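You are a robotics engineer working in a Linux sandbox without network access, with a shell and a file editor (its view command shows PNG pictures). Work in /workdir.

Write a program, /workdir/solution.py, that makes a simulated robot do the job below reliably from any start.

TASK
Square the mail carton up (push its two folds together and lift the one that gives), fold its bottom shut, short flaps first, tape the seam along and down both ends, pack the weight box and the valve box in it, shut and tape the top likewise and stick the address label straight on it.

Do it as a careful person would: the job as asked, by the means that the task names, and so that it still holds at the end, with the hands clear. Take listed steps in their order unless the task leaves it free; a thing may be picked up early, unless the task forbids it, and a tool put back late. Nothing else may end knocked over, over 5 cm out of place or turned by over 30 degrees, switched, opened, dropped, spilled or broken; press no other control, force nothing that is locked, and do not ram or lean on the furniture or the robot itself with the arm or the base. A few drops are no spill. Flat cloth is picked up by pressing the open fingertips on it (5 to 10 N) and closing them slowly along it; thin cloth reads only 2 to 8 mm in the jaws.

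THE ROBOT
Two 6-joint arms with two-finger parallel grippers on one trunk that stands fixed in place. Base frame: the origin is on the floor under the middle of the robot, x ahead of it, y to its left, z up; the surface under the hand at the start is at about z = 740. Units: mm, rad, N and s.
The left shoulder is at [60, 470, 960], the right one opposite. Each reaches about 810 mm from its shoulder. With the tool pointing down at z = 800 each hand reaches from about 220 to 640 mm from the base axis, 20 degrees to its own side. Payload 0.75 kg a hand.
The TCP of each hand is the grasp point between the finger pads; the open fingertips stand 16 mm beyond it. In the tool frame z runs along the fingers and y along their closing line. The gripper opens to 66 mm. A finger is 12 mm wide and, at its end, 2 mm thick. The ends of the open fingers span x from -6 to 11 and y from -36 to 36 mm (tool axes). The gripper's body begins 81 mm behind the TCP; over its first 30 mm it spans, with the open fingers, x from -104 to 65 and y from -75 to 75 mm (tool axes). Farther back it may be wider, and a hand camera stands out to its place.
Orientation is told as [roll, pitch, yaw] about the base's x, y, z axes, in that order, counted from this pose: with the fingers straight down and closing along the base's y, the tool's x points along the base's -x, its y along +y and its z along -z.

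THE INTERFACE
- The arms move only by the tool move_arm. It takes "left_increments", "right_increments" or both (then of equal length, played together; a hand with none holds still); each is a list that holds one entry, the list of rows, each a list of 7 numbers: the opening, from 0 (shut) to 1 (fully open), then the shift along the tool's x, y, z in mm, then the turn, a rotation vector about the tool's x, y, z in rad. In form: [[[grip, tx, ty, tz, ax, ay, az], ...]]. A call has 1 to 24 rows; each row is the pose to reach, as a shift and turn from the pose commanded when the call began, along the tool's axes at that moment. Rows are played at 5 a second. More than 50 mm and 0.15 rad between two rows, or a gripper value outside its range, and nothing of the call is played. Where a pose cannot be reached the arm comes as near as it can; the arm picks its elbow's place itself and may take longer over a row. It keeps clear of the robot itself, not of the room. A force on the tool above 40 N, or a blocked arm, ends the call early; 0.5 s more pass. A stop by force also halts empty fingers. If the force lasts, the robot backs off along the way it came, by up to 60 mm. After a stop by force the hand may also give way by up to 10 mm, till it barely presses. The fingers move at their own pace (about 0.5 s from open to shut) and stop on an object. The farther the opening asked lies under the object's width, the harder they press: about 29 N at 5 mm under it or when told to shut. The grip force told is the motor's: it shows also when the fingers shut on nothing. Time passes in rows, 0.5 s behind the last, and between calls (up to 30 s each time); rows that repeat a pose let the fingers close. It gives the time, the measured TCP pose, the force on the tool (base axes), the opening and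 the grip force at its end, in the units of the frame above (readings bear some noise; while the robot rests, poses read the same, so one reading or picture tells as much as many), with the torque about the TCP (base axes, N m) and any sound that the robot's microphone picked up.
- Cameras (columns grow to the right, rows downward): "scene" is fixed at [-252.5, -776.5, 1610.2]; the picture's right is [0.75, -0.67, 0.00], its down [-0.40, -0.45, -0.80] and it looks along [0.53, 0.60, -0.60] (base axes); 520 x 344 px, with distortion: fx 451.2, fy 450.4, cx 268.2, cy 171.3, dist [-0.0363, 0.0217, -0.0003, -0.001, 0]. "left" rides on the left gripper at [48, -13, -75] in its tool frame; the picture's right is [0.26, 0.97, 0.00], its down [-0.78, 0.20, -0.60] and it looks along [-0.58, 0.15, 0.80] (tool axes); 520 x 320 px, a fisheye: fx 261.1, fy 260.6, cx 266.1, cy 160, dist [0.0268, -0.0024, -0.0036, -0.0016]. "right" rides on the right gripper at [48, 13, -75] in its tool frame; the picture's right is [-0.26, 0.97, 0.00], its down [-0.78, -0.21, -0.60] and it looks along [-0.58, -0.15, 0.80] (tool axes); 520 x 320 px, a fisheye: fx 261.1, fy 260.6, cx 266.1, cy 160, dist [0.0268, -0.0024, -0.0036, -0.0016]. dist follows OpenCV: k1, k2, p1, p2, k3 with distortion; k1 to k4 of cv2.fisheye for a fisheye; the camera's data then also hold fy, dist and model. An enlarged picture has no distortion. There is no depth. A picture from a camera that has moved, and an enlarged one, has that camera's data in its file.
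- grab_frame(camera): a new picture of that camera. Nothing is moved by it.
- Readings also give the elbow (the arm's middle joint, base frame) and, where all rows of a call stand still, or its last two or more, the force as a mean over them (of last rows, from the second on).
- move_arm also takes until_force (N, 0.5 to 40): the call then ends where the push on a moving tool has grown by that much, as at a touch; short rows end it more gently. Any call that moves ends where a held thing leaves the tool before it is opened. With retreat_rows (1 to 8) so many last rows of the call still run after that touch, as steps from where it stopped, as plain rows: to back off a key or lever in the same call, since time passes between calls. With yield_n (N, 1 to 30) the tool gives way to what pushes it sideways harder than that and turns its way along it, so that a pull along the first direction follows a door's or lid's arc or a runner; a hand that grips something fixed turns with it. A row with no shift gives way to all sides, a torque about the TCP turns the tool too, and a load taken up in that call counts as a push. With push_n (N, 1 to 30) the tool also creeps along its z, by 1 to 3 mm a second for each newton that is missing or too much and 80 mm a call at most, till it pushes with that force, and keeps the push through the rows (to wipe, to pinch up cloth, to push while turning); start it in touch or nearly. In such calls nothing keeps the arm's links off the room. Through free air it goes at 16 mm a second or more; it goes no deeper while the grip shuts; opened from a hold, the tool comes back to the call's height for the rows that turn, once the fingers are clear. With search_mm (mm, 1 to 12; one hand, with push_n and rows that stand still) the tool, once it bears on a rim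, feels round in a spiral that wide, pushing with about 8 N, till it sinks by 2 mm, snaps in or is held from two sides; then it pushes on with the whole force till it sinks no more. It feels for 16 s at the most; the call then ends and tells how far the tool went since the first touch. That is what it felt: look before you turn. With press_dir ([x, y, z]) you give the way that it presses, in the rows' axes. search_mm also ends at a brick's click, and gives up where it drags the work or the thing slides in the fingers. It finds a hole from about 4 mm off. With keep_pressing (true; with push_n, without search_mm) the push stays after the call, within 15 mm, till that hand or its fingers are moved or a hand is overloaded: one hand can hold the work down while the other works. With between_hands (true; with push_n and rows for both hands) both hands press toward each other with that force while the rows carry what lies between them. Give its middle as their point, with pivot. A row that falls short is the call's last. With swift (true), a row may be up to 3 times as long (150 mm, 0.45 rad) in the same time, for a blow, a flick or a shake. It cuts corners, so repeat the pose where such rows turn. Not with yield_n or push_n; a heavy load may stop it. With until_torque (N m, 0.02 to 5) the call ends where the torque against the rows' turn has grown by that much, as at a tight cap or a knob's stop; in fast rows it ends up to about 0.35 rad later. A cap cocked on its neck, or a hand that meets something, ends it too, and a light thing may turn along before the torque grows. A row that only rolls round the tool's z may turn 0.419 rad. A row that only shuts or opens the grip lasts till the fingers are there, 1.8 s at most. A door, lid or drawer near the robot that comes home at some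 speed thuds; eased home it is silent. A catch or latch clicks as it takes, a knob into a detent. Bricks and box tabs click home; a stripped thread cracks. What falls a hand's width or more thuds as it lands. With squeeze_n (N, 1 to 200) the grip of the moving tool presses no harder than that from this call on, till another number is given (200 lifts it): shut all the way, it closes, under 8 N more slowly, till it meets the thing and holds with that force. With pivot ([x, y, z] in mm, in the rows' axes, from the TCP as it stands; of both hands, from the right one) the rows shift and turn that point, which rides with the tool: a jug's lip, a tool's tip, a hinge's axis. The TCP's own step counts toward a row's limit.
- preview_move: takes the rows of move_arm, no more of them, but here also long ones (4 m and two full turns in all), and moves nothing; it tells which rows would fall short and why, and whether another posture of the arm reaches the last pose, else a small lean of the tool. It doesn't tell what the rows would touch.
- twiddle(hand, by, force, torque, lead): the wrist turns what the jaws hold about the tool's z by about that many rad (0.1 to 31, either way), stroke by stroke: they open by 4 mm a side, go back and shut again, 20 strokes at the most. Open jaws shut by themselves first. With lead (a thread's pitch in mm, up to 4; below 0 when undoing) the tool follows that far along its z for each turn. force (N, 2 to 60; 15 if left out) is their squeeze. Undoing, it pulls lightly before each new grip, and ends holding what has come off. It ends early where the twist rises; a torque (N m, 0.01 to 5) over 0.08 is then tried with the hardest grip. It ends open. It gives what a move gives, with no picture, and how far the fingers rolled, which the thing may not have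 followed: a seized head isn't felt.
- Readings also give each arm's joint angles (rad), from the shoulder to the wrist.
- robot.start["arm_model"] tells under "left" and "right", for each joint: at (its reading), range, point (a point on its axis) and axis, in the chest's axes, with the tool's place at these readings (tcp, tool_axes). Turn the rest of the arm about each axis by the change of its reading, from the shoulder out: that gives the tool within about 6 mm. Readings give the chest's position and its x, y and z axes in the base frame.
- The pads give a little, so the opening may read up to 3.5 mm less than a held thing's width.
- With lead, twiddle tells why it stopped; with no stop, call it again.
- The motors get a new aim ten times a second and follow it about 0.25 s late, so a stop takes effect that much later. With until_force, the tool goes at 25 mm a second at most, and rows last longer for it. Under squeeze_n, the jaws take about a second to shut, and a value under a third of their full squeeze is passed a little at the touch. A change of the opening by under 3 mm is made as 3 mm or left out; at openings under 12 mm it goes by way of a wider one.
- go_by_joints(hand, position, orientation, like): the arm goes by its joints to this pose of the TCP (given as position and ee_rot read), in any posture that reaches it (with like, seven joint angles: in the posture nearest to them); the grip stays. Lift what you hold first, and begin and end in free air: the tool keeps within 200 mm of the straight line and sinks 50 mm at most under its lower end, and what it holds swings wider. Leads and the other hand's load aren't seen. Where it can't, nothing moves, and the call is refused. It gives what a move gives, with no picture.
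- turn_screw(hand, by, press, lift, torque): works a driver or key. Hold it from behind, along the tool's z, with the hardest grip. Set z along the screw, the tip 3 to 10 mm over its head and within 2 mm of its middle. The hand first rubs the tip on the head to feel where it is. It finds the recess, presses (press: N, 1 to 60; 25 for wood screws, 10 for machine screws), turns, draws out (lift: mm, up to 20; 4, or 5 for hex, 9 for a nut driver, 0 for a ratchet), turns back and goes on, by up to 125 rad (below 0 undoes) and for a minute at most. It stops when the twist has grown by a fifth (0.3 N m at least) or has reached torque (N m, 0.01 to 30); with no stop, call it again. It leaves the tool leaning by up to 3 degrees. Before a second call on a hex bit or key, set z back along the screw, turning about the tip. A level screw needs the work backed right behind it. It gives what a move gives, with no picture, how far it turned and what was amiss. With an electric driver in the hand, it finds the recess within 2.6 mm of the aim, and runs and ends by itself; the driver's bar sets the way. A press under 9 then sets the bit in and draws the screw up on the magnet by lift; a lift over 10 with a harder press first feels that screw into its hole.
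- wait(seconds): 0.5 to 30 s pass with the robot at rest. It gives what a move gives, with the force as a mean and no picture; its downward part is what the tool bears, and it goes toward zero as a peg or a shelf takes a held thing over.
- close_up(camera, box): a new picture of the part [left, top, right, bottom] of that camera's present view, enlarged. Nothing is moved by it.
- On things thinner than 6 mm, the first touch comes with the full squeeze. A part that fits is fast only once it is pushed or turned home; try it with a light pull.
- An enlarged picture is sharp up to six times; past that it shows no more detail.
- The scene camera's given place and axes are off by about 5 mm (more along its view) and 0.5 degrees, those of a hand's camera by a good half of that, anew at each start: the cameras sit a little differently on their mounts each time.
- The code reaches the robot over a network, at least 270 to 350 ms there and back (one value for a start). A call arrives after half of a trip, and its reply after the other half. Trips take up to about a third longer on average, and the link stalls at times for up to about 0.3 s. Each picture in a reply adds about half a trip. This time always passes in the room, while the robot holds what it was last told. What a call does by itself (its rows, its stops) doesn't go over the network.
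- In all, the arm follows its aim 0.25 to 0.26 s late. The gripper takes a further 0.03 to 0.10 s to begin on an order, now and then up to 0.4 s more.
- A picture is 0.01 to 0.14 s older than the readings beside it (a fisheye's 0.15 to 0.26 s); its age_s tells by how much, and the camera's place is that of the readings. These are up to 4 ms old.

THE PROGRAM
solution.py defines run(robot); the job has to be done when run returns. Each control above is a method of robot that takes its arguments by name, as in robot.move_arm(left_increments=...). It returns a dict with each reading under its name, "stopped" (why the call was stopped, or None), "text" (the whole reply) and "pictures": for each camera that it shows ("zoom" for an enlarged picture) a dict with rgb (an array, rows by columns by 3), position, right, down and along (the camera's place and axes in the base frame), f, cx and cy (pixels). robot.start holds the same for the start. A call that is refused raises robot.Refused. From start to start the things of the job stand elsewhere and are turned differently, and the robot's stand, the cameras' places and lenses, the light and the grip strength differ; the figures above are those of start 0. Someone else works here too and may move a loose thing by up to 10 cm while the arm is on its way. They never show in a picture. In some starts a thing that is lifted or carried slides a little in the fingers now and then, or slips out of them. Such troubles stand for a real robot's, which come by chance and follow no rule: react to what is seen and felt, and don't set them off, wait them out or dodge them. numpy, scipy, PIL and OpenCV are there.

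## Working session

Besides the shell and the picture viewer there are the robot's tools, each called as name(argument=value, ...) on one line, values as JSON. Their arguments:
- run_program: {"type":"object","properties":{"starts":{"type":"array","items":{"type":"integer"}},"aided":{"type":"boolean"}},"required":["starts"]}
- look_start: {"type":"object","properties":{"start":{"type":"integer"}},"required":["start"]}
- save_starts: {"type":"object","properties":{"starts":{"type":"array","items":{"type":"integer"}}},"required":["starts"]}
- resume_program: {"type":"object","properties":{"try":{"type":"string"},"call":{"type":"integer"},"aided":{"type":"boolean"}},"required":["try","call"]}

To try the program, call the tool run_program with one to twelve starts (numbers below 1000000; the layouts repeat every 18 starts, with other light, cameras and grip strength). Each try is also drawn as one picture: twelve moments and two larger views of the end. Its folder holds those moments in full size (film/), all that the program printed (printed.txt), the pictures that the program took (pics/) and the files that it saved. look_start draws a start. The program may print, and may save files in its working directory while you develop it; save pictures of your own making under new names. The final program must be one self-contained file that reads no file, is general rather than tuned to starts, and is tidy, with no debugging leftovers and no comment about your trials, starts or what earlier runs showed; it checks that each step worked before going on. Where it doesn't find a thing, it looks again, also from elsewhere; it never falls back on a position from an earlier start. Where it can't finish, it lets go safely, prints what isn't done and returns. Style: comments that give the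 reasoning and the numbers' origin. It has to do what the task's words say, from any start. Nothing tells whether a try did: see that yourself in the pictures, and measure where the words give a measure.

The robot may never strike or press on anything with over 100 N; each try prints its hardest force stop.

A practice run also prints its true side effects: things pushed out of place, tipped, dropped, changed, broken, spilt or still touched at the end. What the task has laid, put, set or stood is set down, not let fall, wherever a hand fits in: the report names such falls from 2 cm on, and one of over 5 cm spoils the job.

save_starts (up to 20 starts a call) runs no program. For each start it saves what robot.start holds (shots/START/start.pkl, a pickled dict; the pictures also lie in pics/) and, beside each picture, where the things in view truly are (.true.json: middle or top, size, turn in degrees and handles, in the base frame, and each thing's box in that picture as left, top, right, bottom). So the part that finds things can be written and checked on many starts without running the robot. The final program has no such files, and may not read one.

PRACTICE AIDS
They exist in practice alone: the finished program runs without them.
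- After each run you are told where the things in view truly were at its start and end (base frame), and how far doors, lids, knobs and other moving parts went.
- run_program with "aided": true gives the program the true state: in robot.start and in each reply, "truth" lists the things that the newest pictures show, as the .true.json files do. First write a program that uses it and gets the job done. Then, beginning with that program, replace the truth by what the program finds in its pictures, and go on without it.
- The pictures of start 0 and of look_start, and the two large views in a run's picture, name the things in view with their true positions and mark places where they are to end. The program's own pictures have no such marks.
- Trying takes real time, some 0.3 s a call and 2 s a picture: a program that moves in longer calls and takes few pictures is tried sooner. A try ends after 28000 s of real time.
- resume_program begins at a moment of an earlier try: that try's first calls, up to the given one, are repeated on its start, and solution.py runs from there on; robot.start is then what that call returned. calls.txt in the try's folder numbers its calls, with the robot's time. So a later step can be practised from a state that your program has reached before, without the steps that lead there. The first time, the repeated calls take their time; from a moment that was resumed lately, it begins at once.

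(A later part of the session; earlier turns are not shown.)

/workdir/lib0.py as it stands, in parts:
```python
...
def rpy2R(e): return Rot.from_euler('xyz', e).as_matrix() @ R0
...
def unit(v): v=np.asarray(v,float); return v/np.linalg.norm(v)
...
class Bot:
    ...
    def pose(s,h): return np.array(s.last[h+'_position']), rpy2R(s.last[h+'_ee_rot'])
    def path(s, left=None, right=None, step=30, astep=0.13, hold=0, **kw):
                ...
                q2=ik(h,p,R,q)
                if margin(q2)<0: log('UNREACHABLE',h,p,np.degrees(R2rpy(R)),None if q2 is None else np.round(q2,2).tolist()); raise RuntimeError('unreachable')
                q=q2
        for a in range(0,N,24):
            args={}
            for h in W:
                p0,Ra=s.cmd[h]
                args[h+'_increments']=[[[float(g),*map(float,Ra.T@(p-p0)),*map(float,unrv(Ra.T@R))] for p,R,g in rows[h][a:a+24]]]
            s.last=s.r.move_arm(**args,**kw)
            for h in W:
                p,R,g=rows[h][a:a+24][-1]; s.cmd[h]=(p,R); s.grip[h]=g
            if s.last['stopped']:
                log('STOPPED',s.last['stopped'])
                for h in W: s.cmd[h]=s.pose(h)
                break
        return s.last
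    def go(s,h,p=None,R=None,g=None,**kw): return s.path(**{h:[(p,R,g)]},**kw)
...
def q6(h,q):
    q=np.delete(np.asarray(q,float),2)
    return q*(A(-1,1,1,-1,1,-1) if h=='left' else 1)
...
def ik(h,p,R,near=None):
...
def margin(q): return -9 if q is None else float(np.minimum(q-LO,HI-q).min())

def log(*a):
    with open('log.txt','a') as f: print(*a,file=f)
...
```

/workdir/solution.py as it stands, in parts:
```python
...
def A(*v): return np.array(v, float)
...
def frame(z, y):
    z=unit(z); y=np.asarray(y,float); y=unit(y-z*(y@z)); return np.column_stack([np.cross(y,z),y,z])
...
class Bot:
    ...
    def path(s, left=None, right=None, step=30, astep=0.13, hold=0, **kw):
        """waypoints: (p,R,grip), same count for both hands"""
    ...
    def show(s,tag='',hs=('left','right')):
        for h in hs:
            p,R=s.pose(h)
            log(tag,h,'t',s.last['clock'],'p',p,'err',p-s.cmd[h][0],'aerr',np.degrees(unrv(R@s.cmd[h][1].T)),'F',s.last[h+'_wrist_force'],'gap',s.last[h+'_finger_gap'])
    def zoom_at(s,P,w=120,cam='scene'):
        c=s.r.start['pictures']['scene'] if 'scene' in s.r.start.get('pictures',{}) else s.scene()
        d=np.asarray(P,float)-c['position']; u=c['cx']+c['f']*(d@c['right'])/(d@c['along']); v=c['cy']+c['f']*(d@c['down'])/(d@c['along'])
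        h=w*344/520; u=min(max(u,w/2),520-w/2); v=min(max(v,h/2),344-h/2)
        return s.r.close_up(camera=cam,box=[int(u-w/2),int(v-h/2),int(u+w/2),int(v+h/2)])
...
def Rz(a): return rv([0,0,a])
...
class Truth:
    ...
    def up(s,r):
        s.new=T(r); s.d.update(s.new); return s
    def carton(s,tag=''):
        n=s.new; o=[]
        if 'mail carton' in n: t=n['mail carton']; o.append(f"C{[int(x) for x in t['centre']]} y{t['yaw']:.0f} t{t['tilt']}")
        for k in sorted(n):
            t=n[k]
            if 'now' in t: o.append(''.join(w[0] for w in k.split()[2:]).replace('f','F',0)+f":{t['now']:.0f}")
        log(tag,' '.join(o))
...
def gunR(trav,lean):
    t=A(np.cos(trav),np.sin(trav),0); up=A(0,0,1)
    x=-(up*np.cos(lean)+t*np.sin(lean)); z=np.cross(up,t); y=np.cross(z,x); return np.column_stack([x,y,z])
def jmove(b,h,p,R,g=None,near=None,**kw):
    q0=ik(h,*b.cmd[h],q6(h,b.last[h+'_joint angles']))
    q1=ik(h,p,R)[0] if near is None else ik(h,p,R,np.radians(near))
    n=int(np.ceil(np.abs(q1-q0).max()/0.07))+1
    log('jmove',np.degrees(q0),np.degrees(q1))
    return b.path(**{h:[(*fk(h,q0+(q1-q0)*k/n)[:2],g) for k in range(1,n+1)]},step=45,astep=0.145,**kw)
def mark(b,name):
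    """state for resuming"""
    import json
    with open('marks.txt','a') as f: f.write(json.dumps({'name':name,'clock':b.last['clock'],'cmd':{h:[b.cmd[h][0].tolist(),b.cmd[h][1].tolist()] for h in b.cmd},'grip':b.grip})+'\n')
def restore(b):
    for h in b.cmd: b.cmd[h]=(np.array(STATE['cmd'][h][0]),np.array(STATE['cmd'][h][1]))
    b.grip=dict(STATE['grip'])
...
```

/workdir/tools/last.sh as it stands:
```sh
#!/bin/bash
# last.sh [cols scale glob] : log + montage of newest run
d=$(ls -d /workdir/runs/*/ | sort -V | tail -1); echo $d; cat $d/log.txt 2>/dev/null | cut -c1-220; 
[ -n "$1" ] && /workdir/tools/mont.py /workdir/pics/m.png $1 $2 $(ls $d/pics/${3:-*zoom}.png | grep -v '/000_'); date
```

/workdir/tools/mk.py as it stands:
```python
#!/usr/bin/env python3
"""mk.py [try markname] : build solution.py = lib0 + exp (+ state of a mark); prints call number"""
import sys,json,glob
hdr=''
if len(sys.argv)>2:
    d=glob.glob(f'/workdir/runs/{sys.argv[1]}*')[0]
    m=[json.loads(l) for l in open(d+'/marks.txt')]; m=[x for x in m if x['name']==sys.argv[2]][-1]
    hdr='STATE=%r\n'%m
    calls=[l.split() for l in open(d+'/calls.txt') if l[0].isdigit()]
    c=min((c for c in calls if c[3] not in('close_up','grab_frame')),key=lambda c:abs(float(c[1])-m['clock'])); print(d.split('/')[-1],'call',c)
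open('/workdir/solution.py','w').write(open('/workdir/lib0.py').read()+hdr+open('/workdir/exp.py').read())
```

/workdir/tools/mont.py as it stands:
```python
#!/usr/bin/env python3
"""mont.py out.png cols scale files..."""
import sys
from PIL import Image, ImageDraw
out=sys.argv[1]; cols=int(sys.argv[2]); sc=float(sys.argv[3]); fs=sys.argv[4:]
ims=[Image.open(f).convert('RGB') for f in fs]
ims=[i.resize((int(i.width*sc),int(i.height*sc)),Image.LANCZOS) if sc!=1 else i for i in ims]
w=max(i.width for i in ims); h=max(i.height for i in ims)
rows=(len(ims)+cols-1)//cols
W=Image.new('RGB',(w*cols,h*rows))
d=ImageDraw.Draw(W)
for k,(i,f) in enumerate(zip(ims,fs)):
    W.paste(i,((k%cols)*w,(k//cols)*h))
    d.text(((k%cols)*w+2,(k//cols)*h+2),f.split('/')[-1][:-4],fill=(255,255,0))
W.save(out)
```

View /workdir/pics/m.png

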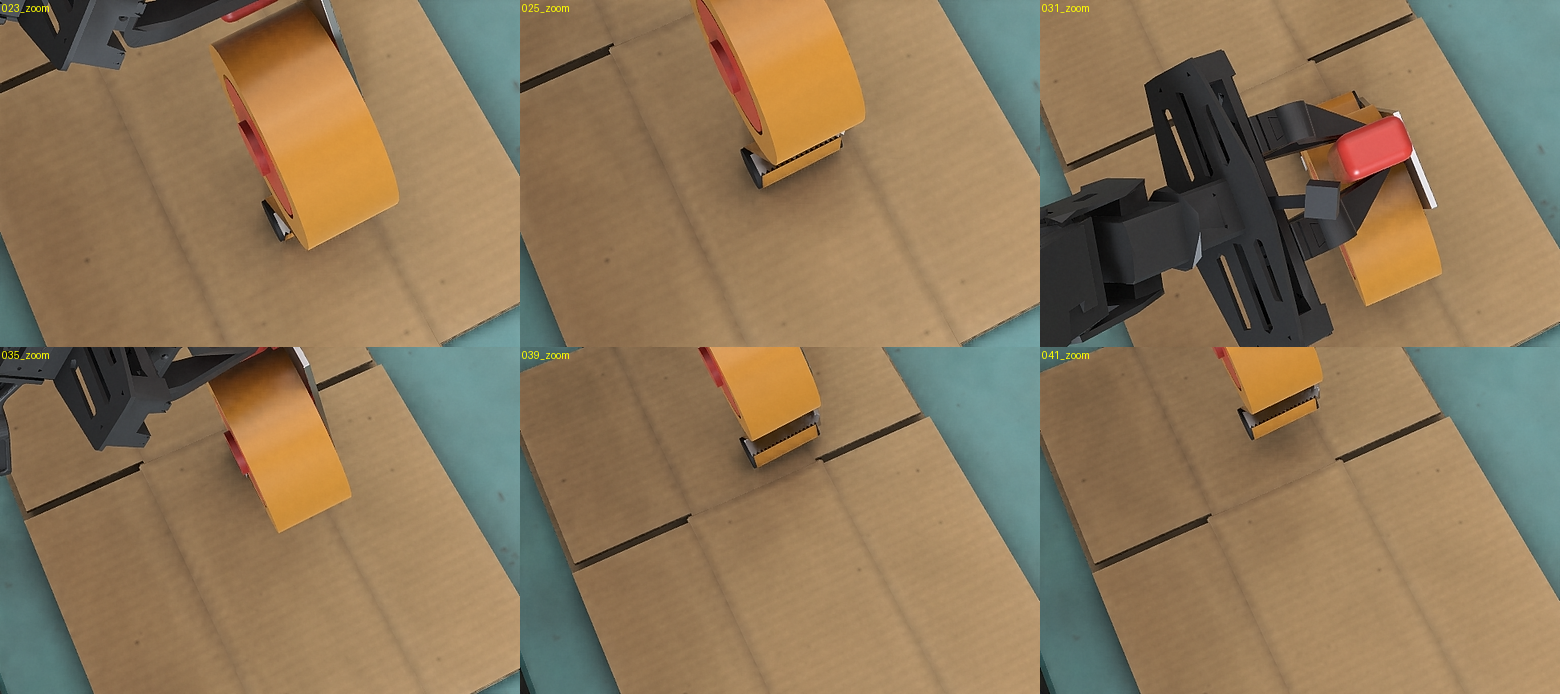

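```bash
cd /workdir
cat > exp.py <<'EOF'
def run(robot):
    b=Bot(robot); tr=Truth().up(robot.start)
    c=tr.d['mail carton']; Rc=Rz(np.radians(c['yaw']+90)); C=A(*c['centre'][:2],740)+Rc@A(0,-85,0)
    P=lambda x,y,z: C+Rc@A(x,y,z)
    G=34.
    def vee(side,ytip,ztip,lean):
        # lower finger tip at (ytip,ztip)
        z=A(0,-side*np.sin(lean),-np.cos(lean)); up=A(0,-side*np.cos(lean),np.sin(lean))
        p=A(0,ytip,ztip)+up*G/2-16*z
        return (C+Rc@p, Rc@frame(z,up), G/66)
    def diamond(al,extra=0):
        a=np.radians(al); d=np.sqrt(240**2+170**2+2*240*170*np.cos(a)); b1=np.arcsin(170*np.sin(a)/d); b2=a-b1; h=240*np.sin(b1)+3
        out={}
        for hnd,side,bu,bl in (('left',1,b2,b1),('right',-1,b1,b2)):
            lean=min(np.radians(35)+bu*1.0,np.radians(80 if side>0 else 70))
            z=A(-np.sin(lean),-np.cos(lean)); up=A(-np.cos(lean),np.sin(lean)); u1=A(-np.cos(bl),-np.sin(bl)); u2=A(-np.cos(bu),np.sin(bu))
            if u1@up<0:
                s=np.linalg.solve(np.column_stack([-u1,u2]),(G-4)*up); T1=s[0]*u1
            else: T1=z*min(6+bu*20,(G-4)/(u2@up)*(u2@z))
            out[hnd]=[vee(side,side*(d/2+3-extra+T1[0]),h+T1[1],lean)]
        return out
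    def look(tag,pic=True):
        b.show(tag); r=b.zoom_at(P(0,0,80),260); tr.up(r).carton(tag)
    L=np.radians(35)
    for h,s in (('left',1),('right',-1)): jmove(b,h,*vee(s,s*216,130,L))
    b.path(left=[vee(1,216,20,L)],right=[vee(-1,-216,20,L)])
    b.path(left=[vee(1,216,-3,L)],right=[vee(-1,-216,-3,L)],step=8); look('down'); mark(b,'down')
    b.path(left=[vee(1,192,-3,L)],right=[vee(-1,-190,-3,L)],step=5); look('push')
    b.path(left=[vee(1,186,12,L)],right=[vee(-1,-184,12,L)],step=4); look('push2')
    for al in (45,70,90,110,125,105,90,70):
        b.path(**diamond(al),step=8); look(str(al)); mark(b,str(al))
EOF
tools/mk.py
```

```text
(no output)
```

run_program(starts=[3], aided=true)

```text
start 3: the program crashed; ended at 28 s after 11 calls; force stops 0; side effects: mo carton left is still touched; mo gun is still touched; picture: runs/013_start3/film.png
truly, at the start (base frame, mm): mail carton middle [390.0, -115.0, 742.0], turned -90.0 degrees; weight box middle [420.0, 183.0, 758.0], turned -107.0 degrees; mail carton inside top [345.0, -115.0, 828.0], turned -90.0 degrees; valve box middle [277.0, 147.0, 760.0], turned 64.0 degrees; address label middle [515.0, 130.0, 815.0], turned -90.0 degrees; mail carton left bottom flap middle [300.0, -80.0, 749.0], turned to 0.0 degrees (shut 90.0, open 0.0); label feeder middle [541.0, 130.0, 777.0], turned -90.0 degrees; mail carton front bottom flap middle [296.0, -115.0, 742.0], turned to 0.0 degrees (shut 90.0, open 0.0); mail carton left wall middle [390.0, -80.0, 749.0], turned to 2.0 degrees (shut 90.0, open 0.0); mail carton back bottom flap middle [296.0, -285.0, 752.0], turned to 0.0 degrees (shut 90.0, open 0.0); mail carton left top flap middle [480.0, -80.0, 749.0], turned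 to 0.0 degrees (shut 90.0, open 0.0); mail carton back wall middle [390.0, -285.0, 752.0], turned to 178.0 degrees (shut 90.0, open 0.0); mail carton front top flap middle [484.0, -115.0, 742.0], turned to 0.0 degrees (shut 90.0, open 0.0); mail carton back top flap middle [484.0, -285.0, 752.0], turned to 0.0 degrees (shut 90.0, open 0.0)
truly, at the end (base frame, mm): mail carton middle [391.0, -134.0, 742.0], turned -91.0 degrees; weight box middle [420.0, 183.0, 758.0], turned -107.0 degrees; mail carton inside top [346.0, -133.0, 829.0], turned -91.0 degrees; valve box middle [277.0, 147.0, 760.0], turned 64.0 degrees; address label middle [515.0, 130.0, 815.0], turned -90.0 degrees; mail carton back wall middle [389.0, -304.0, 752.0], turned to 178.0 degrees (shut 90.0, open 0.0); mail carton left wall middle [391.0, -99.0, 749.0], turned to 2.0 degrees (shut 90.0, open 0.0); mail carton back top flap middle [483.0, -305.0, 752.0], turned to 0.0 degrees (shut 90.0, open 0.0); mail carton left bottom flap middle [301.0, -98.0, 749.0], turned to 0.0 degrees (shut 90.0, open 0.0); mail carton left top flap middle [481.0, -100.0, 749.0], turned to 0.0 degrees (shut 90.0, open 0.0); mail carton back bottom flap middle [295.0, -303.0, 752.0], turned to 0.0 degrees (shut 90.0, open 0.0); mail carton front bottom flap middle [297.0, -133.0, 742.0], turned to 0.0 degrees (shut 90.0, open 0.0); red tape gun middle [372.0, -536.0, 772.0], turned 11.0 degrees; mail carton front top flap middle [485.0, -135.0, 742.0], turned to 0.0 degrees (shut 90.0, open 0.0); label feeder middle [541.0, 130.0, 777.0], turned -90.0 degrees; leaflet middle [779.0, -200.0, 873.0], turned -90.0 degrees
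truly, parts that move: mail carton left bottom flap turns from 90 (shut) to 0 (open) degrees: 0 at the start, 0 to 0 on the way, 0 at the end; mail carton front bottom flap turns from 90 (shut) to 0 (open) degrees: 0 at the start, 0 to 0 on the way, 0 at the end; mail carton left wall turns from 90 (shut) to 0 (open) degrees: 2 at the start, 2 to 2 on the way, 2 at the end; mail carton back bottom flap turns from 90 (shut) to 0 (open) degrees: 0 at the start, 0 to 0 on the way, 0 at the end; mail carton left top flap turns from 90 (shut) to 0 (open) degrees: 0 at the start, 0 to 0 on the way, 0 at the end; mail carton back wall turns from 90 (shut) to 0 (open) degrees: 178 at the start, 178 to 178 on the way, 178 at the end; mail carton front top flap turns from 90 (shut) to 0 (open) degrees: 0 at the start, 0 to 0 on the way, 0 at the end; mail carton back top flap turns from 90 (shut) to 0 (open) degrees: 0 at the start, 0 to 0 on the way, 0 at the end
Traceback (most recent call last):
  File "solution.py", line 195, in run
    b.path(**diamond(al),step=8); look(str(al)); mark(b,str(al))
    ~~~~~~^^^^^^^^^^^^^^^^^^^^^^
  File "solution.py", line 40, in path
    if margin(q2)<0: log('UNREACHABLE',h,p,np.degrees(R2rpy(R)),None if q2 is None else np.round(q2,2).tolist()); raise RuntimeError('unreachable')
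                                                                                                                  ^^^^^^^^^^^^^^^^^^^^^^^^^^^^^^^^^
RuntimeError: unreachable
```

```bash
cd /workdir; tools/last.sh 4 0.75 | cut -c1-125
```

```text
/workdir/runs/013_start3/
jmove [-51.1  12.8  80.   -0.   88.  -51.1] [-46.2  31.   84.5 -35.3  43.4 155.4]
jmove [60.3 15.9 67.2  0.1 97.9 60.3] [ -9.6   8.5 121.1  39.2  63.4 -31.8]
down left t 22.2 p [391.2   8.7 770.1] err [ 1.2 -2.6 10.2] aerr [-0.5 -0.3 -0.4] F [-4.3, 6.5, 8.4] gap 33.9
down right t 22.2 p [ 396.7 -403.9  775.4] err [ 6.7  7.4 15.5] aerr [ 1.3 -1.3 -0.2] F [-11.9, 3.8, 29.2] gap 33.9
down C[390, -115, 742] y-90 t0 bbf:0 btf:0 bw:178 fbf:0 ftf:0 lbf:0 ltf:0 lw:2 rtf:-0 rw:2
push left t 24.9 p [394.6 -13.1 770.4] err [ 4.6 -0.4 10.5] aerr [-0.7 -0.7  0.2] F [-6.2, 8.0, 6.7] gap 33.9
push right t 24.9 p [ 403.2 -387.8  774.2] err [13.2 -2.5 14.3] aerr [ 0.7 -2.6 -0.4] F [-1.0, -8.6, 22.8] gap 33.9
push C[391, -133, 742] y-91 t0 bbf:0 btf:0 bw:178 fbf:0 ftf:0 lbf:0 ltf:0 lw:2
push2 left t 27.3 p [391.5 -15.8 772.5] err [ 1.5  2.9 -2.4] aerr [ 0.3  0.1 -0. ] F [-5.4, 7.5, 0.7] gap 33.9
push2 right t 27.3 p [ 395.2 -376.8  774.4] err [ 5.2  2.5 -0.5] aerr [ 0.9 -0.6  0.2] F [6.3, -1.0, 0.0] gap 33.9
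push2 C[391, -134, 742] y-91 t0 bbf:0 btf:0 bw:178 fbf:0 ftf:0 lbf:0 ltf:0 lw:2
UNREACHABLE left [390.  -17.7 789.7] [ 41.6   0.  180. ] [-0.82, 0.78, 1.48, -1.04, 0.55, -3.13]
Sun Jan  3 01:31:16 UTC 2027
```

View /workdir/pics/m.png

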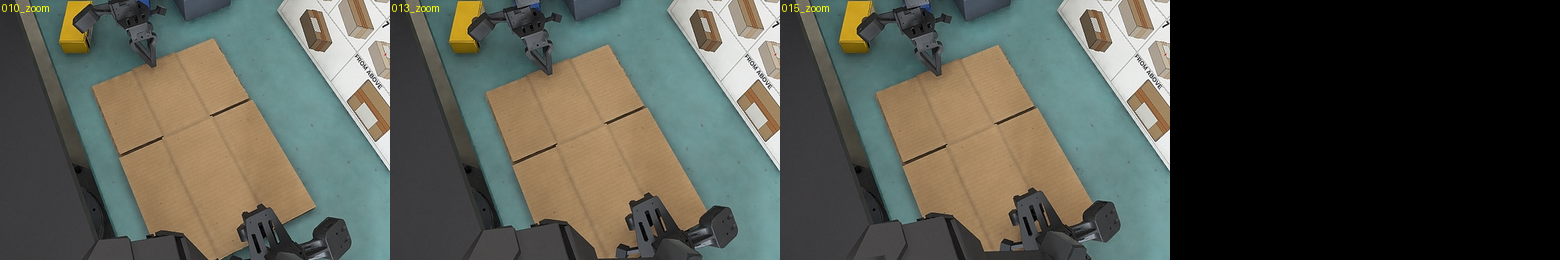

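```bash
cd /workdir; python3 - <<'EOF'
s=open('exp.py').read()
s=s.replace("G=34.","G=66.").replace("np.radians(35)","np.radians(27)").replace("frame(z,up)","frame(z,-side*up)")
s=s.replace("(G-4)*up","(G-8)*up")
s=s.replace("vee(1,216,-3,L)","vee(1,216,-9,L)").replace("vee(-1,-216,-3,L)","vee(-1,-216,-7,L)")
s=s.replace("vee(1,192,-3,L)","vee(1,192,-5,L)").replace("vee(-1,-190,-3,L)","vee(-1,-190,-3,L)")
open('exp.py','w').write(s)
s=open('lib0.py').read()
s=s.replace("""            s.last=s.r.move_arm(**args,**kw)
""","""            s.last=s.r.move_arm(**args,**kw)
            import json
            with open('track.txt','a') as f:
                for h in W:
                    q=q6(h,s.last[h+'_joint angles'])
                    f.write(json.dumps([h,s.last['clock'],q.tolist(),[ik(h,p,R,q).round(4).tolist() for p,R,g in rows[h][a:a+24][-4:]],s.last[h+'_wrist_force'],s.last[h+'_finger_gap']])+'\\n')
""")
open('lib0.py','w').write(s)
EOF
tools/mk.py
```

```text
(no output)
```

run_program(starts=[3], aided=true)

```text
start 3: the program ran to its end; ended at 39 s after 25 calls; force stops 3, the hardest at 40 N; side effects: mo carton is still touched; mo carton right is still touched; mo carton back is still touched; mo carton left is still touched; picture: runs/014_start3/film.png
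truly, at the start (base frame, mm): mail carton middle [390.0, -115.0, 742.0], turned -90.0 degrees; weight box middle [420.0, 183.0, 758.0], turned -107.0 degrees; mail carton inside top [345.0, -115.0, 828.0], turned -90.0 degrees; valve box middle [277.0, 147.0, 760.0], turned 64.0 degrees; address label middle [515.0, 130.0, 815.0], turned -90.0 degrees; mail carton left bottom flap middle [300.0, -80.0, 749.0], turned to 0.0 degrees (shut 90.0, open 0.0); label feeder middle [541.0, 130.0, 777.0], turned -90.0 degrees; mail carton front bottom flap middle [296.0, -115.0, 742.0], turned to 0.0 degrees (shut 90.0, open 0.0); mail carton left wall middle [390.0, -80.0, 749.0], turned to 2.0 degrees (shut 90.0, open 0.0); mail carton back bottom flap middle [296.0, -285.0, 752.0], turned to 0.0 degrees (shut 90.0, open 0.0); mail carton left top flap middle [480.0, -80.0, 749.0], turned to 0.0 degrees (shut 90.0, open 0.0); mail carton back wall middle [390.0, -285.0, 752.0], turned to 178.0 degrees (shut 90.0, open 0.0); mail carton front top flap middle [484.0, -115.0, 742.0], turned to 0.0 degrees (shut 90.0, open 0.0); mail carton back top flap middle [484.0, -285.0, 752.0], turned to 0.0 degrees (shut 90.0, open 0.0)
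truly, at the end (base frame, mm): mail carton middle [381.0, -164.0, 804.0], turned -87.0 degrees; weight box middle [420.0, 183.0, 758.0], turned -107.0 degrees; mail carton inside top [333.0, -169.0, 889.0], turned -87.0 degrees; valve box middle [277.0, 147.0, 760.0], turned 64.0 degrees; address label middle [515.0, 130.0, 815.0], turned -90.0 degrees; mail carton right wall middle [388.0, -358.0, 843.0], turned to 32.3 degrees (shut 90.0, open 0.0); mail carton back wall middle [384.0, -311.0, 893.0], turned to 147.7 degrees (shut 90.0, open 0.0); mail carton left wall middle [377.0, -117.0, 855.0], turned to 32.3 degrees (shut 90.0, open 0.0); mail carton right top flap middle [478.0, -354.0, 846.0], turned to -0.0 degrees (shut 90.0, open 0.0); mail carton back top flap middle [478.0, -307.0, 897.0], turned to 0.0 degrees (shut 90.0, open 0.0); mail carton right bottom flap middle [298.0, -362.0, 839.0], turned to -0.0 degrees (shut 90.0, open 0.0); mail carton left top flap middle [467.0, -113.0, 858.0], turned to 0.0 degrees (shut 90.0, open 0.0); mail carton back bottom flap middle [290.0, -315.0, 890.0], turned to 0.0 degrees (shut 90.0, open 0.0); mail carton left bottom flap middle [287.0, -121.0, 852.0], turned to 0.0 degrees (shut 90.0, open 0.0); mail carton front top flap middle [475.0, -160.0, 808.0], turned to 0.0 degrees (shut 90.0, open 0.0); mail carton front bottom flap middle [287.0, -168.0, 801.0], turned to 0.0 degrees (shut 90.0, open 0.0)
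truly, parts that move: mail carton left bottom flap turns from 90 (shut) to 0 (open) degrees: 0 at the start, 0 to 0 on the way, 0 at the end; mail carton front bottom flap turns from 90 (shut) to 0 (open) degrees: 0 at the start, 0 to 0 on the way, 0 at the end; mail carton left wall turns from 90 (shut) to 0 (open) degrees: 2 at the start, 2 to 32.3 on the way, 32.3 at the end; mail carton back bottom flap turns from 90 (shut) to 0 (open) degrees: 0 at the start, 0 to 0 on the way, 0 at the end; mail carton left top flap turns from 90 (shut) to 0 (open) degrees: 0 at the start, 0 to 0 on the way, 0 at the end; mail carton back wall turns from 90 (shut) to 0 (open) degrees: 178 at the start, 147.7 to 178 on the way, 147.7 at the end; mail carton front top flap turns from 90 (shut) to 0 (open) degrees: 0 at the start, 0 to 0 on the way, 0 at the end; mail carton back top flap turns from 90 (shut) to 0 (open) degrees: 0 at the start, 0 to 0 on the way, 0 at the end
```

```bash
cd /workdir; tools/last.sh 4 0.75 | sed 's/aerr[^F]*//; s/gap.*//' | cut -c1-125
```

```text
/workdir/runs/014_start3/
jmove [-51.1  12.8  80.   -0.   88.  -51.1] [-49.4  35.2  72.8 -21.7  52.8 -39.1]
jmove [60.3 15.9 67.2  0.1 97.9 60.3] [ -2.5   5.3 120.6  31.7  59.6 -20.2]
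down left t 11.4 p [392.6  -9.9 775.2] err [ 2.6 -3.8 15. ] F [-2.5, 6.3, 11.6] 
down right t 11.4 p [ 389.7 -389.8  768.4] err [-0.3  4.1  6.2] F [-9.2, -3.6, 16.4] 
down C[390, -115, 742] y-90 t0 bbf:0 btf:0 bw:178 fbf:0 ftf:0 lbf:0 ltf:0 lw:2 rtf:-0
push left t 14.0 p [402.  -18.2 774.2] err [12.  11.9 10. ] F [-12.3, 29.8, 17.3] 
push right t 14.0 p [ 392.8 -384.2  768.1] err [  2.8 -16.3   1.9] F [-8.2, -28.7, 19.2] 
push C[395, -117, 742] y-91 t0 bbf:0 btf:0 bw:178 fbf:0 ftf:0 lbf:0 ltf:0 lw:2
push2 left t 16.4 p [404.5 -14.7 773.8] err [14.5 21.4 -7.4] F [-7.3, 28.2, 5.5] 
push2 right t 16.4 p [ 389.1 -378.8  770.9] err [ -0.9 -16.9 -10.3] F [-0.3, -22.1, -5.8] 
push2 C[396, -112, 743] y-92 t0 bbf:0 btf:0 bw:178 fbf:0 ftf:0 lbf:0 ltf:0 lw:2
45 left t 19.6 p [388.3 -25.  825.8] err [ -1.7   1.1 -20.2] F [7.2, -7.4, -5.7] 
45 right t 19.6 p [ 384.  -369.1  835.5] err [-6.   3.2 -9.5] F [-1.1, -1.2, -6.1] 
45 C[379, -139, 797] y-89 t8 bbf:0 btf:0 bw:178 fbf:0 ftf:0 lbf:0 ltf:0 lw:2 rtf:-0 rw:2
70 left t 22.2 p [403.8 -36.9 865.4] err [ 13.8  12.7 -14.3] F [2.8, 15.0, -0.5] 
70 right t 22.2 p [ 390.4 -354.9  866.5] err [ 0.4 -9.4 -7.4] F [-2.3, -17.9, -2.4] 
70 C[388, -164, 809] y-91 t5 bbf:0 btf:0 bw:148 fbf:0 ftf:0 lbf:0 ltf:0 lw:32 rbf:-0 rtf:-0 rw:32
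90 left t 24.5 p [420.3 -35.4 894.2] err [30.3 24.8 -8.5] F [-4.5, 38.8, 6.7] 
90 right t 24.5 p [ 395.5 -364.8  880.6] err [  5.5 -31.1 -16.3] F [-1.4, -38.2, -7.3] 
90 C[400, -170, 832] y-92 t7 bbf:0 btf:0 bw:149 fbf:0 ftf:0 lbf:0 ltf:0 lw:31 rtf:-0 rw:31
STOPPED stopped in row 3 (left hand): the force on the tool passed its limit at 40 N (the readings are from after the stop); 
110 left t 26.3 p [426.9 -32.5 894.8] err [0. 0. 0.] F [4.2, -1.3, 0.0] 
110 right t 26.3 p [ 397.  -365.9  883.5] err [0. 0. 0.] F [0.7, -2.5, -0.7] 
110 C[401, -168, 836] y-91 t6 bbf:0 btf:0 bw:153 fbf:0 ftf:0 lbf:0 ltf:0 lw:27 rtf:-0
STOPPED stopped in row 9 (right hand): the force on the tool passed its limit at 40 N (the readings are from after the stop);
125 left t 29.4 p [437.1 -29.8 891.9] err [0. 0. 0.] F [4.0, -0.7, -1.3] 
125 right t 29.4 p [ 403.1 -362.5  890.8] err [0. 0. 0.] F [0.0, -1.1, -0.1] 
125 C[410, -164, 837] y-92 t6 bbf:0 btf:0 bw:155 fbf:0 ftf:0 lbf:0 ltf:0 lw:25 rtf:-0 rw:25
STOPPED stopped in row 9 (right hand): the force on the tool passed its limit at 40 N (the readings are from after the stop);
105 left t 32.8 p [439.2 -28.  894.7] err [0. 0. 0.] F [1.3, 1.0, -0.7] 
105 right t 32.8 p [ 402.1 -361.8  892.6] err [0. 0. 0.] F [-2.0, -2.4, -1.0] 
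105 C[411, -164, 840] y-92 t5 bbf:0 btf:0 bw:155 fbf:0 ftf:0 lbf:0 ltf:0 lw:25 rbf:-0 rtf:-0 rw:25
90 left t 35.8 p [427.2 -31.6 896.4] err [37.2 28.6 -6.3] F [6.2, 24.6, 2.0] 
90 right t 35.8 p [ 397.9 -361.8  886.1] err [  7.9 -28.1 -10.8] F [2.7, -30.1, -6.9] 
90 C[401, -167, 835] y-91 t7 bbf:0 btf:0 bw:149 fbf:0 ftf:0 lbf:0 ltf:0 lw:31 rtf:-0 rw:31
70 left t 38.0 p [399.2 -37.  857.7] err [  9.2  12.6 -22. ] F [2.3, 8.2, -7.7] 
70 right t 38.0 p [ 391.1 -353.3  870.4] err [ 1.1 -7.8 -3.5] F [2.1, -11.9, -1.2] 
70 C[381, -164, 804] y-87 t3 bbf:0 btf:0 bw:148 fbf:0 ftf:0 lbf:0 ltf:0 lw:32 rbf:-0 rtf:-0 rw:32
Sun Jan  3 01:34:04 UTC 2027
```

View /workdir/pics/m.png

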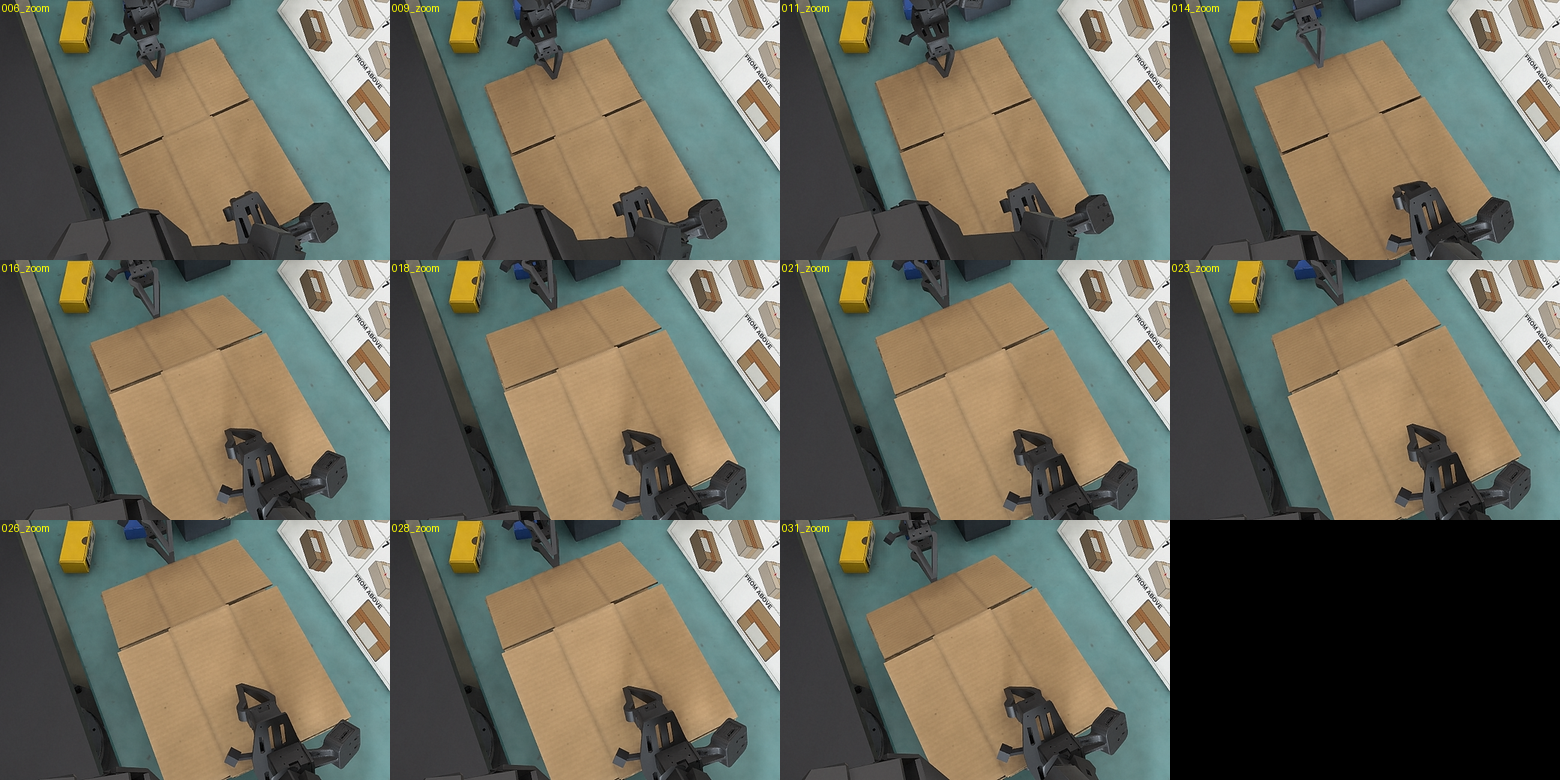

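```bash
cd /workdir
cat > exp.py <<'EOF'
def run(robot):
    b=Bot(robot); tr=Truth().up(robot.start)
    def st(tag):
        tr.up(b.last); n=tr.new
        t=n.get('mail carton'); w=[v['now'] for k,v in n.items() if k.endswith(('left wall','right wall'))]
        log(tag,t and (t['centre'],t['yaw'],t['tilt']),w,*[f"{h[0]} {b.pose(h)[0]} {np.array(b.last[h+'_wrist_force'])}" for h in ('left','right')])
    for ll,lr,zr in ((0.0,0.0,-7),(0.3,-0.25,-7),(0.25,0.25,5),(-0.25,-0.25,-7)):
        log('VAR',ll,lr,zr)
        tr.up(robot.grab_frame(camera='scene'))
        c=tr.d['mail carton']; Rc=Rz(np.radians(c['yaw']+90)); C=A(*c['centre'][:2],740)+Rc@A(0,-85,0)
        def tip(side,y,z,lean):
            d=A(0,-side*np.sin(lean),-np.cos(lean)); R=frame(d,A(side,0,0))
            return (C+Rc@(A(0,y,z)+R[:,0]*6-16*d),Rc@R,0.6)
        b.path(left=[tip(1,218,100,ll),tip(1,218,20,ll)],right=[tip(-1,-218,100,lr),tip(-1,-218,20,lr)])
        b.path(left=[tip(1,218,-9,ll)],right=[tip(-1,-218,zr,lr)],step=8); st('down')
        for d in (198,192,187):
            b.path(left=[tip(1,d,-6,ll)],right=[tip(-1,-d,max(zr,-3),lr)],step=5); st('push')
        for z in (12,24,36,50):
            b.path(left=[tip(1,187,-6,ll)],right=[tip(-1,-187+z*z/800,z,lr)],step=4); st('lift')
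        b.zoom_at(C,260); st('pic')
        b.path(left=[tip(1,200,-3,ll),tip(1,220,10,ll),tip(1,220,100,ll)],right=[tip(-1,-200,10,lr),tip(-1,-225,20,lr),tip(-1,-220,100,lr)],step=8); st('end')
EOF
tools/mk.py
```

```text
(no output)
```

run_program(starts=[3], aided=true)

```text
start 3: the program crashed; ended at 70 s after 37 calls; force stops 4, the hardest at 40 N; side effects: none; picture: runs/015_start3/film.png
truly, at the start (base frame, mm): mail carton middle [390.0, -115.0, 742.0], turned -90.0 degrees; weight box middle [420.0, 183.0, 758.0], turned -107.0 degrees; mail carton inside top [345.0, -115.0, 828.0], turned -90.0 degrees; valve box middle [277.0, 147.0, 760.0], turned 64.0 degrees; address label middle [515.0, 130.0, 815.0], turned -90.0 degrees; mail carton left bottom flap middle [300.0, -80.0, 749.0], turned to 0.0 degrees (shut 90.0, open 0.0); label feeder middle [541.0, 130.0, 777.0], turned -90.0 degrees; mail carton front bottom flap middle [296.0, -115.0, 742.0], turned to 0.0 degrees (shut 90.0, open 0.0); mail carton left wall middle [390.0, -80.0, 749.0], turned to 2.0 degrees (shut 90.0, open 0.0); mail carton back bottom flap middle [296.0, -285.0, 752.0], turned to 0.0 degrees (shut 90.0, open 0.0); mail carton left top flap middle [480.0, -80.0, 749.0], turned to 0.0 degrees (shut 90.0, open 0.0); mail carton back wall middle [390.0, -285.0, 752.0], turned to 178.0 degrees (shut 90.0, open 0.0); mail carton front top flap middle [484.0, -115.0, 742.0], turned to 0.0 degrees (shut 90.0, open 0.0); mail carton back top flap middle [484.0, -285.0, 752.0], turned to 0.0 degrees (shut 90.0, open 0.0)
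truly, at the end (base frame, mm): mail carton middle [399.0, -120.0, 742.0], turned -93.0 degrees; weight box middle [420.0, 183.0, 758.0], turned -107.0 degrees; mail carton inside top [354.0, -117.0, 828.0], turned -93.0 degrees; valve box middle [277.0, 147.0, 760.0], turned 64.0 degrees; address label middle [515.0, 130.0, 815.0], turned -90.0 degrees; mail carton left wall middle [401.0, -85.0, 749.0], turned to 2.0 degrees (shut 90.0, open 0.0); red tape gun middle [364.0, -556.0, 769.0], turned 10.0 degrees; mail carton right wall middle [387.0, -325.0, 745.0], turned to 2.0 degrees (shut 90.0, open 0.0); mail carton left bottom flap middle [311.0, -79.0, 749.0], turned to 0.0 degrees (shut 90.0, open 0.0); mail carton left top flap middle [491.0, -90.0, 749.0], turned to 0.1 degrees (shut 90.0, open 0.0); mail carton right top flap middle [477.0, -330.0, 745.0], turned to 0.1 degrees (shut 90.0, open 0.0); mail carton back wall middle [389.0, -289.0, 752.0], turned to 178.0 degrees (shut 90.0, open 0.0); mail carton right bottom flap middle [297.0, -319.0, 745.0], turned to 0.2 degrees (shut 90.0, open 0.0); label feeder middle [541.0, 130.0, 777.0], turned -90.0 degrees; mail carton front bottom flap middle [305.0, -114.0, 742.0], turned to 0.3 degrees (shut 90.0, open 0.0); mail carton back top flap middle [483.0, -295.0, 751.0], turned to 0.2 degrees (shut 90.0, open 0.0)
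truly, parts that move: mail carton left bottom flap turns from 90 (shut) to 0 (open) degrees: 0 at the start, 0 to 0 on the way, 0 at the end; mail carton front bottom flap turns from 90 (shut) to 0 (open) degrees: 0 at the start, 0 to 0.3 on the way, 0.3 at the end; mail carton left wall turns from 90 (shut) to 0 (open) degrees: 2 at the start, 2 to 12.9 on the way, 2 at the end; mail carton back bottom flap turns from 90 (shut) to 0 (open) degrees: 0 at the start, 0 to 0.1 on the way, 0.1 at the end; mail carton left top flap turns from 90 (shut) to 0 (open) degrees: 0 at the start, 0 to 0.1 on the way, 0.1 at the end; mail carton back wall turns from 90 (shut) to 0 (open) degrees: 178 at the start, 167.1 to 178 on the way, 178 at the end; mail carton front top flap turns from 90 (shut) to 0 (open) degrees: 0 at the start, 0 to 0.2 on the way, 0.1 at the end; mail carton back top flap turns from 90 (shut) to 0 (open) degrees: 0 at the start, 0 to 0.2 on the way, 0.2 at the end
Traceback (most recent call last):
  File "solution.py", line 183, in run
    b.path(left=[tip(1,218,100,ll),tip(1,218,20,ll)],right=[tip(-1,-218,100,lr),tip(-1,-218,20,lr)])
    ~~~~~~^^^^^^^^^^^^^^^^^^^^^^^^^^^^^^^^^^^^^^^^^^^^^^^^^^^^^^^^^^^^^^^^^^^^^^^^^^^^^^^^^^^^^^^^^^
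  File "solution.py", line 40, in path
    if margin(q2)<0: log('UNREACHABLE',h,p,np.degrees(R2rpy(R)),None if q2 is None else np.round(q2,2).tolist()); raise RuntimeError('unreachable')
                                                                                                                  ^^^^^^^^^^^^^^^^^^^^^^^^^^^^^^^^^
RuntimeError: unreachable
```

```bash
cd /workdir; tools/last.sh 4 0.75 | sed 's/\.0,/,/g; s/  */ /g' | cut -c1-150
```

```text
/workdir/runs/015_start3/
VAR 0.0 0.0 -7
down ([390, -115, 742.0], -90, 0) [2.0] l [392.4 24.1 758. ] [-7.2 11.4 9.7] r [ 393.5 -419.1 756.5] [-1.9 -3. 14.9]
push ([390, -116, 742.0], -90, 0) [2.0] l [399.1 9.9 758.4] [-9.9 20.5 9.6] r [ 391.9 -411.2 756.8] [ -5.4 -15. 8.5]
push ([391, -116, 742.0], -91, 0) [2.0] l [401. 9.3 758.1] [-13.1 28.3 13.3] r [ 391.4 -410.3 756.6] [ -6.2 -20.1 8.5]
push ([394, -115, 742.0], -91, 0) [2.0] l [404.4 8.9 758.2] [-14.7 32.9 14.2] r [ 390.6 -409.7 756.6] [ -9.4 -27.1 10.9]
lift ([392, -115, 742.0], -92, 0) [2.0] l [405.2 8.9 758.3] [-10.8 30.8 12.8] r [ 384.6 -409.3 757.6] [ -1.8 -21.3 -5.3]
lift ([392, -115, 745.0], -92, 2) [2.0] l [405.2 8.9 758.2] [-10.1 29.4 13.2] r [ 383.6 -408.8 768.8] [ 0.1 -19.3 -6.1]
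lift ([392, -115, 749.0], -92, 3) [2.0] l [405.3 8.9 758.2] [-11.4 30.4 12.6] r [ 383.3 -408.3 781.2] [ -1.3 -18.6 -4.9]
lift ([392, -116, 751.0], -92, 4) [2.1] l [405.3 8.4 758.2] [-9. 27.2 12. ] r [ 384. -405.6 795.4] [ -3.1 -18.4 -5.3]
pic ([392, -116, 751.0], -92, 4) [2.1] l [405.3 8.4 758.2] [-9. 27.2 12. ] r [ 384. -405.6 795.4] [ -3.1 -18.4 -5.3]
end ([393, -115, 742.0], -91, 0) [2.0] l [386.1 30.3 834.6] [-0.1 0.1 -5.8] r [ 384.3 -424.8 846. ] [-1.7 -1.3 -5.5]
VAR 0.3 -0.25 -7
down ([393, -115, 742.0], -91, 0) [2.0] l [397.5 26.3 763. ] [-10.2 15.1 20.6] r [ 392.3 -415.1 755.8] [ 0.9 -0.1 11.6]
push ([393, -114, 742.0], -92, 0) [2.0] l [405.9 16.4 762.9] [-12. 25.8 19.9] r [ 387.8 -406.1 756.3] [ -7.8 -12.4 6.7]
STOPPED stopped in row 2 (left hand): the force on the tool passed its limit at 40 N (the readings are from after the stop); the commanded pose is now
push ([394, -114, 742.0], -92, 0) [2.0] l [407.6 15.1 762.7] [ 2.2 -0.5 5.5] r [ 387.7 -405.9 756.5] [-0.9 -1. 3.8]
STOPPED stopped in row 6 (left hand): the force on the tool passed its limit at 40 N (the readings are from after the stop); the commanded pose is now
push ([395, -114, 743.0], -93, 0) [2.0] l [409.3 14.4 762.7] [ 0.3 -0.9 4.8] r [ 386.7 -406. 756.4] [-2.7 -0.4 6.3]
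lift ([394, -114, 743.0], -93, 0) [2.0] l [409.4 13.9 762.6] [-12.3 30.2 20.1] r [ 380.1 -405.5 758.6] [ -1.2 -15.2 -6.3]
STOPPED stopped in row 2 (left hand): the force on the tool passed its limit at 40 N (the readings are from after the stop); the commanded pose is now
lift ([394, -115, 742.0], -93, 0) [2.0] l [409.2 14.1 762.7] [-2.7 2.6 5.8] r [ 381.4 -404.6 762. ] [-3.9 -1.4 1.3]
lift ([396, -118, 746.0], -94, 2) [2.0] l [409.8 10.9 762.8] [-7.9 24.5 19. ] r [ 380.8 -401.8 781.2] [ -2.7 -11.7 -6.3]
lift ([396, -117, 750.0], -94, 4) [2.0] l [409.9 10.9 762.8] [-8.5 24.9 18.8] r [ 380.9 -401. 794.5] [ -1.7 -11.5 -5.8]
pic ([396, -117, 750.0], -94, 4) [2.0] l [409.9 10.9 762.8] [-8.5 24.9 18.8] r [ 380.9 -401. 794.5] [ -1.7 -11.5 -5.8]
end ([399, -120, 742.0], -92, 0) [2, 2.0] l [391.9 34.4 835.2] [-0.2 0.3 -4.7] r [ 382.5 -424.2 846.9] [-1.6 -1.1 -6.1]
VAR 0.25 0.25 5
down ([399, -120, 742.0], -92, 0) [2, 2.0] l [407.6 19.1 762.7] [-4.6 7.1 14.9] r [ 391.8 -432.2 762.2] [3.5 0.6 2.9]
push ([399, -119, 743.0], -93, 0) [2, 2.0] l [414.4 9.8 762.3] [-10.1 20.6 13.5] r [ 392.3 -416.8 761.5] [ 2.2 -7.3 2.5]
push ([400, -119, 743.0], -94, 0) [2, 2.0] l [416.4 8.7 762.2] [-12.2 28.1 17.6] r [ 393. -416.5 761.2] [ -1.6 -13.9 6.9]
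STOPPED stopped in row 1 (left hand): the force on the tool passed its limit at 40 N (the readings are from after the stop); the commanded pose is now
push ([402, -119, 743.0], -95, 0) [2, 2.0] l [420.7 7.8 762.3] [ 6.6 -5.1 3.1] r [ 393.5 -417.2 761.2] [ 0.7 -2.9 0.5]
lift ([403, -119, 743.0], -95, 0) [2, 2.0] l [420.4 7.8 762.2] [-5.2 24.3 14.4] r [ 389.8 -416. 761. ] [ 0.5 -17.2 -3.5]
lift ([403, -119, 743.0], -95, 0) [4.7, 4.7] l [420.8 7.6 762.2] [-7.1 24.4 14.1] r [ 388.2 -415.7 770.7] [ 3. -15.9 -6. ]
lift ([403, -119, 743.0], -95, 0) [8.2, 8.2] l [420.9 7.5 762.2] [-4.6 23.8 14.3] r [ 386.6 -414.7 781.3] [ -0.6 -15.5 -3.8]
lift ([402, -120, 743.0], -95, 0) [12.8, 12.8] l [420.9 7.4 762.2] [-6. 21.5 13.8] r [ 385.2 -412.4 795.1] [ -2.7 -14.8 -4.3]
pic ([402, -120, 743.0], -95, 0) [12.8, 12.8] l [420.9 7.4 762.2] [-6. 21.5 13.8] r [ 385.2 -412.4 795.1] [ -2.7 -14.8 -4.3]
end ([399, -120, 742.0], -93, 0) [2.0] l [397.8 27.4 834.4] [-0.6 -0.5 -4.6] r [ 382.3 -433.9 845.2] [-2.2 -0.2 -5.8]
VAR -0.25 -0.25 -7
UNREACHABLE left [406.1 14.7 857. ] [ -0. 14.3 -93. ] None
Sun Jan 3 01:38:04 UTC 2027
```

```bash
cd /workdir
cat > exp.py <<'EOF'
import json
def run(robot):
    b=Bot(robot); tr=Truth().up(robot.start); rng=np.random.default_rng(int(robot.start['left_position'][0]))
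    c=tr.d['mail carton']; Rc=Rz(np.radians(c['yaw']+90)); C=A(*c['centre'][:2],750)+Rc@A(0,-85,0)
    log(json.dumps(c))
    for h,o in (('right','left'),('left','right')):
        s=1 if h=='left' else -1
        jmove(b,o,A(330,-s*450,1000),rpy2R([0,0,0]))
        n=0
        while n<14:
            q0=q6(h,b.last[h+'_joint angles'])
            p=C+A(rng.uniform(-150,60),rng.uniform(-120,120)+s*100,rng.uniform(170,330))
            R=rpy2R([rng.uniform(-.9,.9),rng.uniform(-.9,.6),rng.uniform(-1.5,1.5)])
            sol=ik(h,p,R)
            if sol is None or margin(sol[0])<0.15 or sol[0][4]<0.3 or abs(sol[0][3])>1.7: continue
            cam=p+R@A(48,-13*s,-75); ax=R@A(-.58,.15*s,.8); d=unit(C-cam)
            if d@ax<0.9 or (d@(R@A(-.78,.2*s,-.6)))>0.0: continue
            n+=1
            jmove(b,h,p,R)
            r=robot.grab_frame(camera=h); pc=r['pictures'][h]
            np.savez(f'cal_{h}_{n}.npz',q=q6(h,b.last[h+'_joint angles']),q0=q0,p=b.pose(h)[0],R=b.pose(h)[1],**{k:v for k,v in pc.items()})
            for k in range(2):
                try: b.go(h,b.cmd[h][0]+rng.normal(0,15,3),step=rng.uniform(4,25))
                except RuntimeError: pass
EOF
tools/mk.py
```

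```text
(no output)
```

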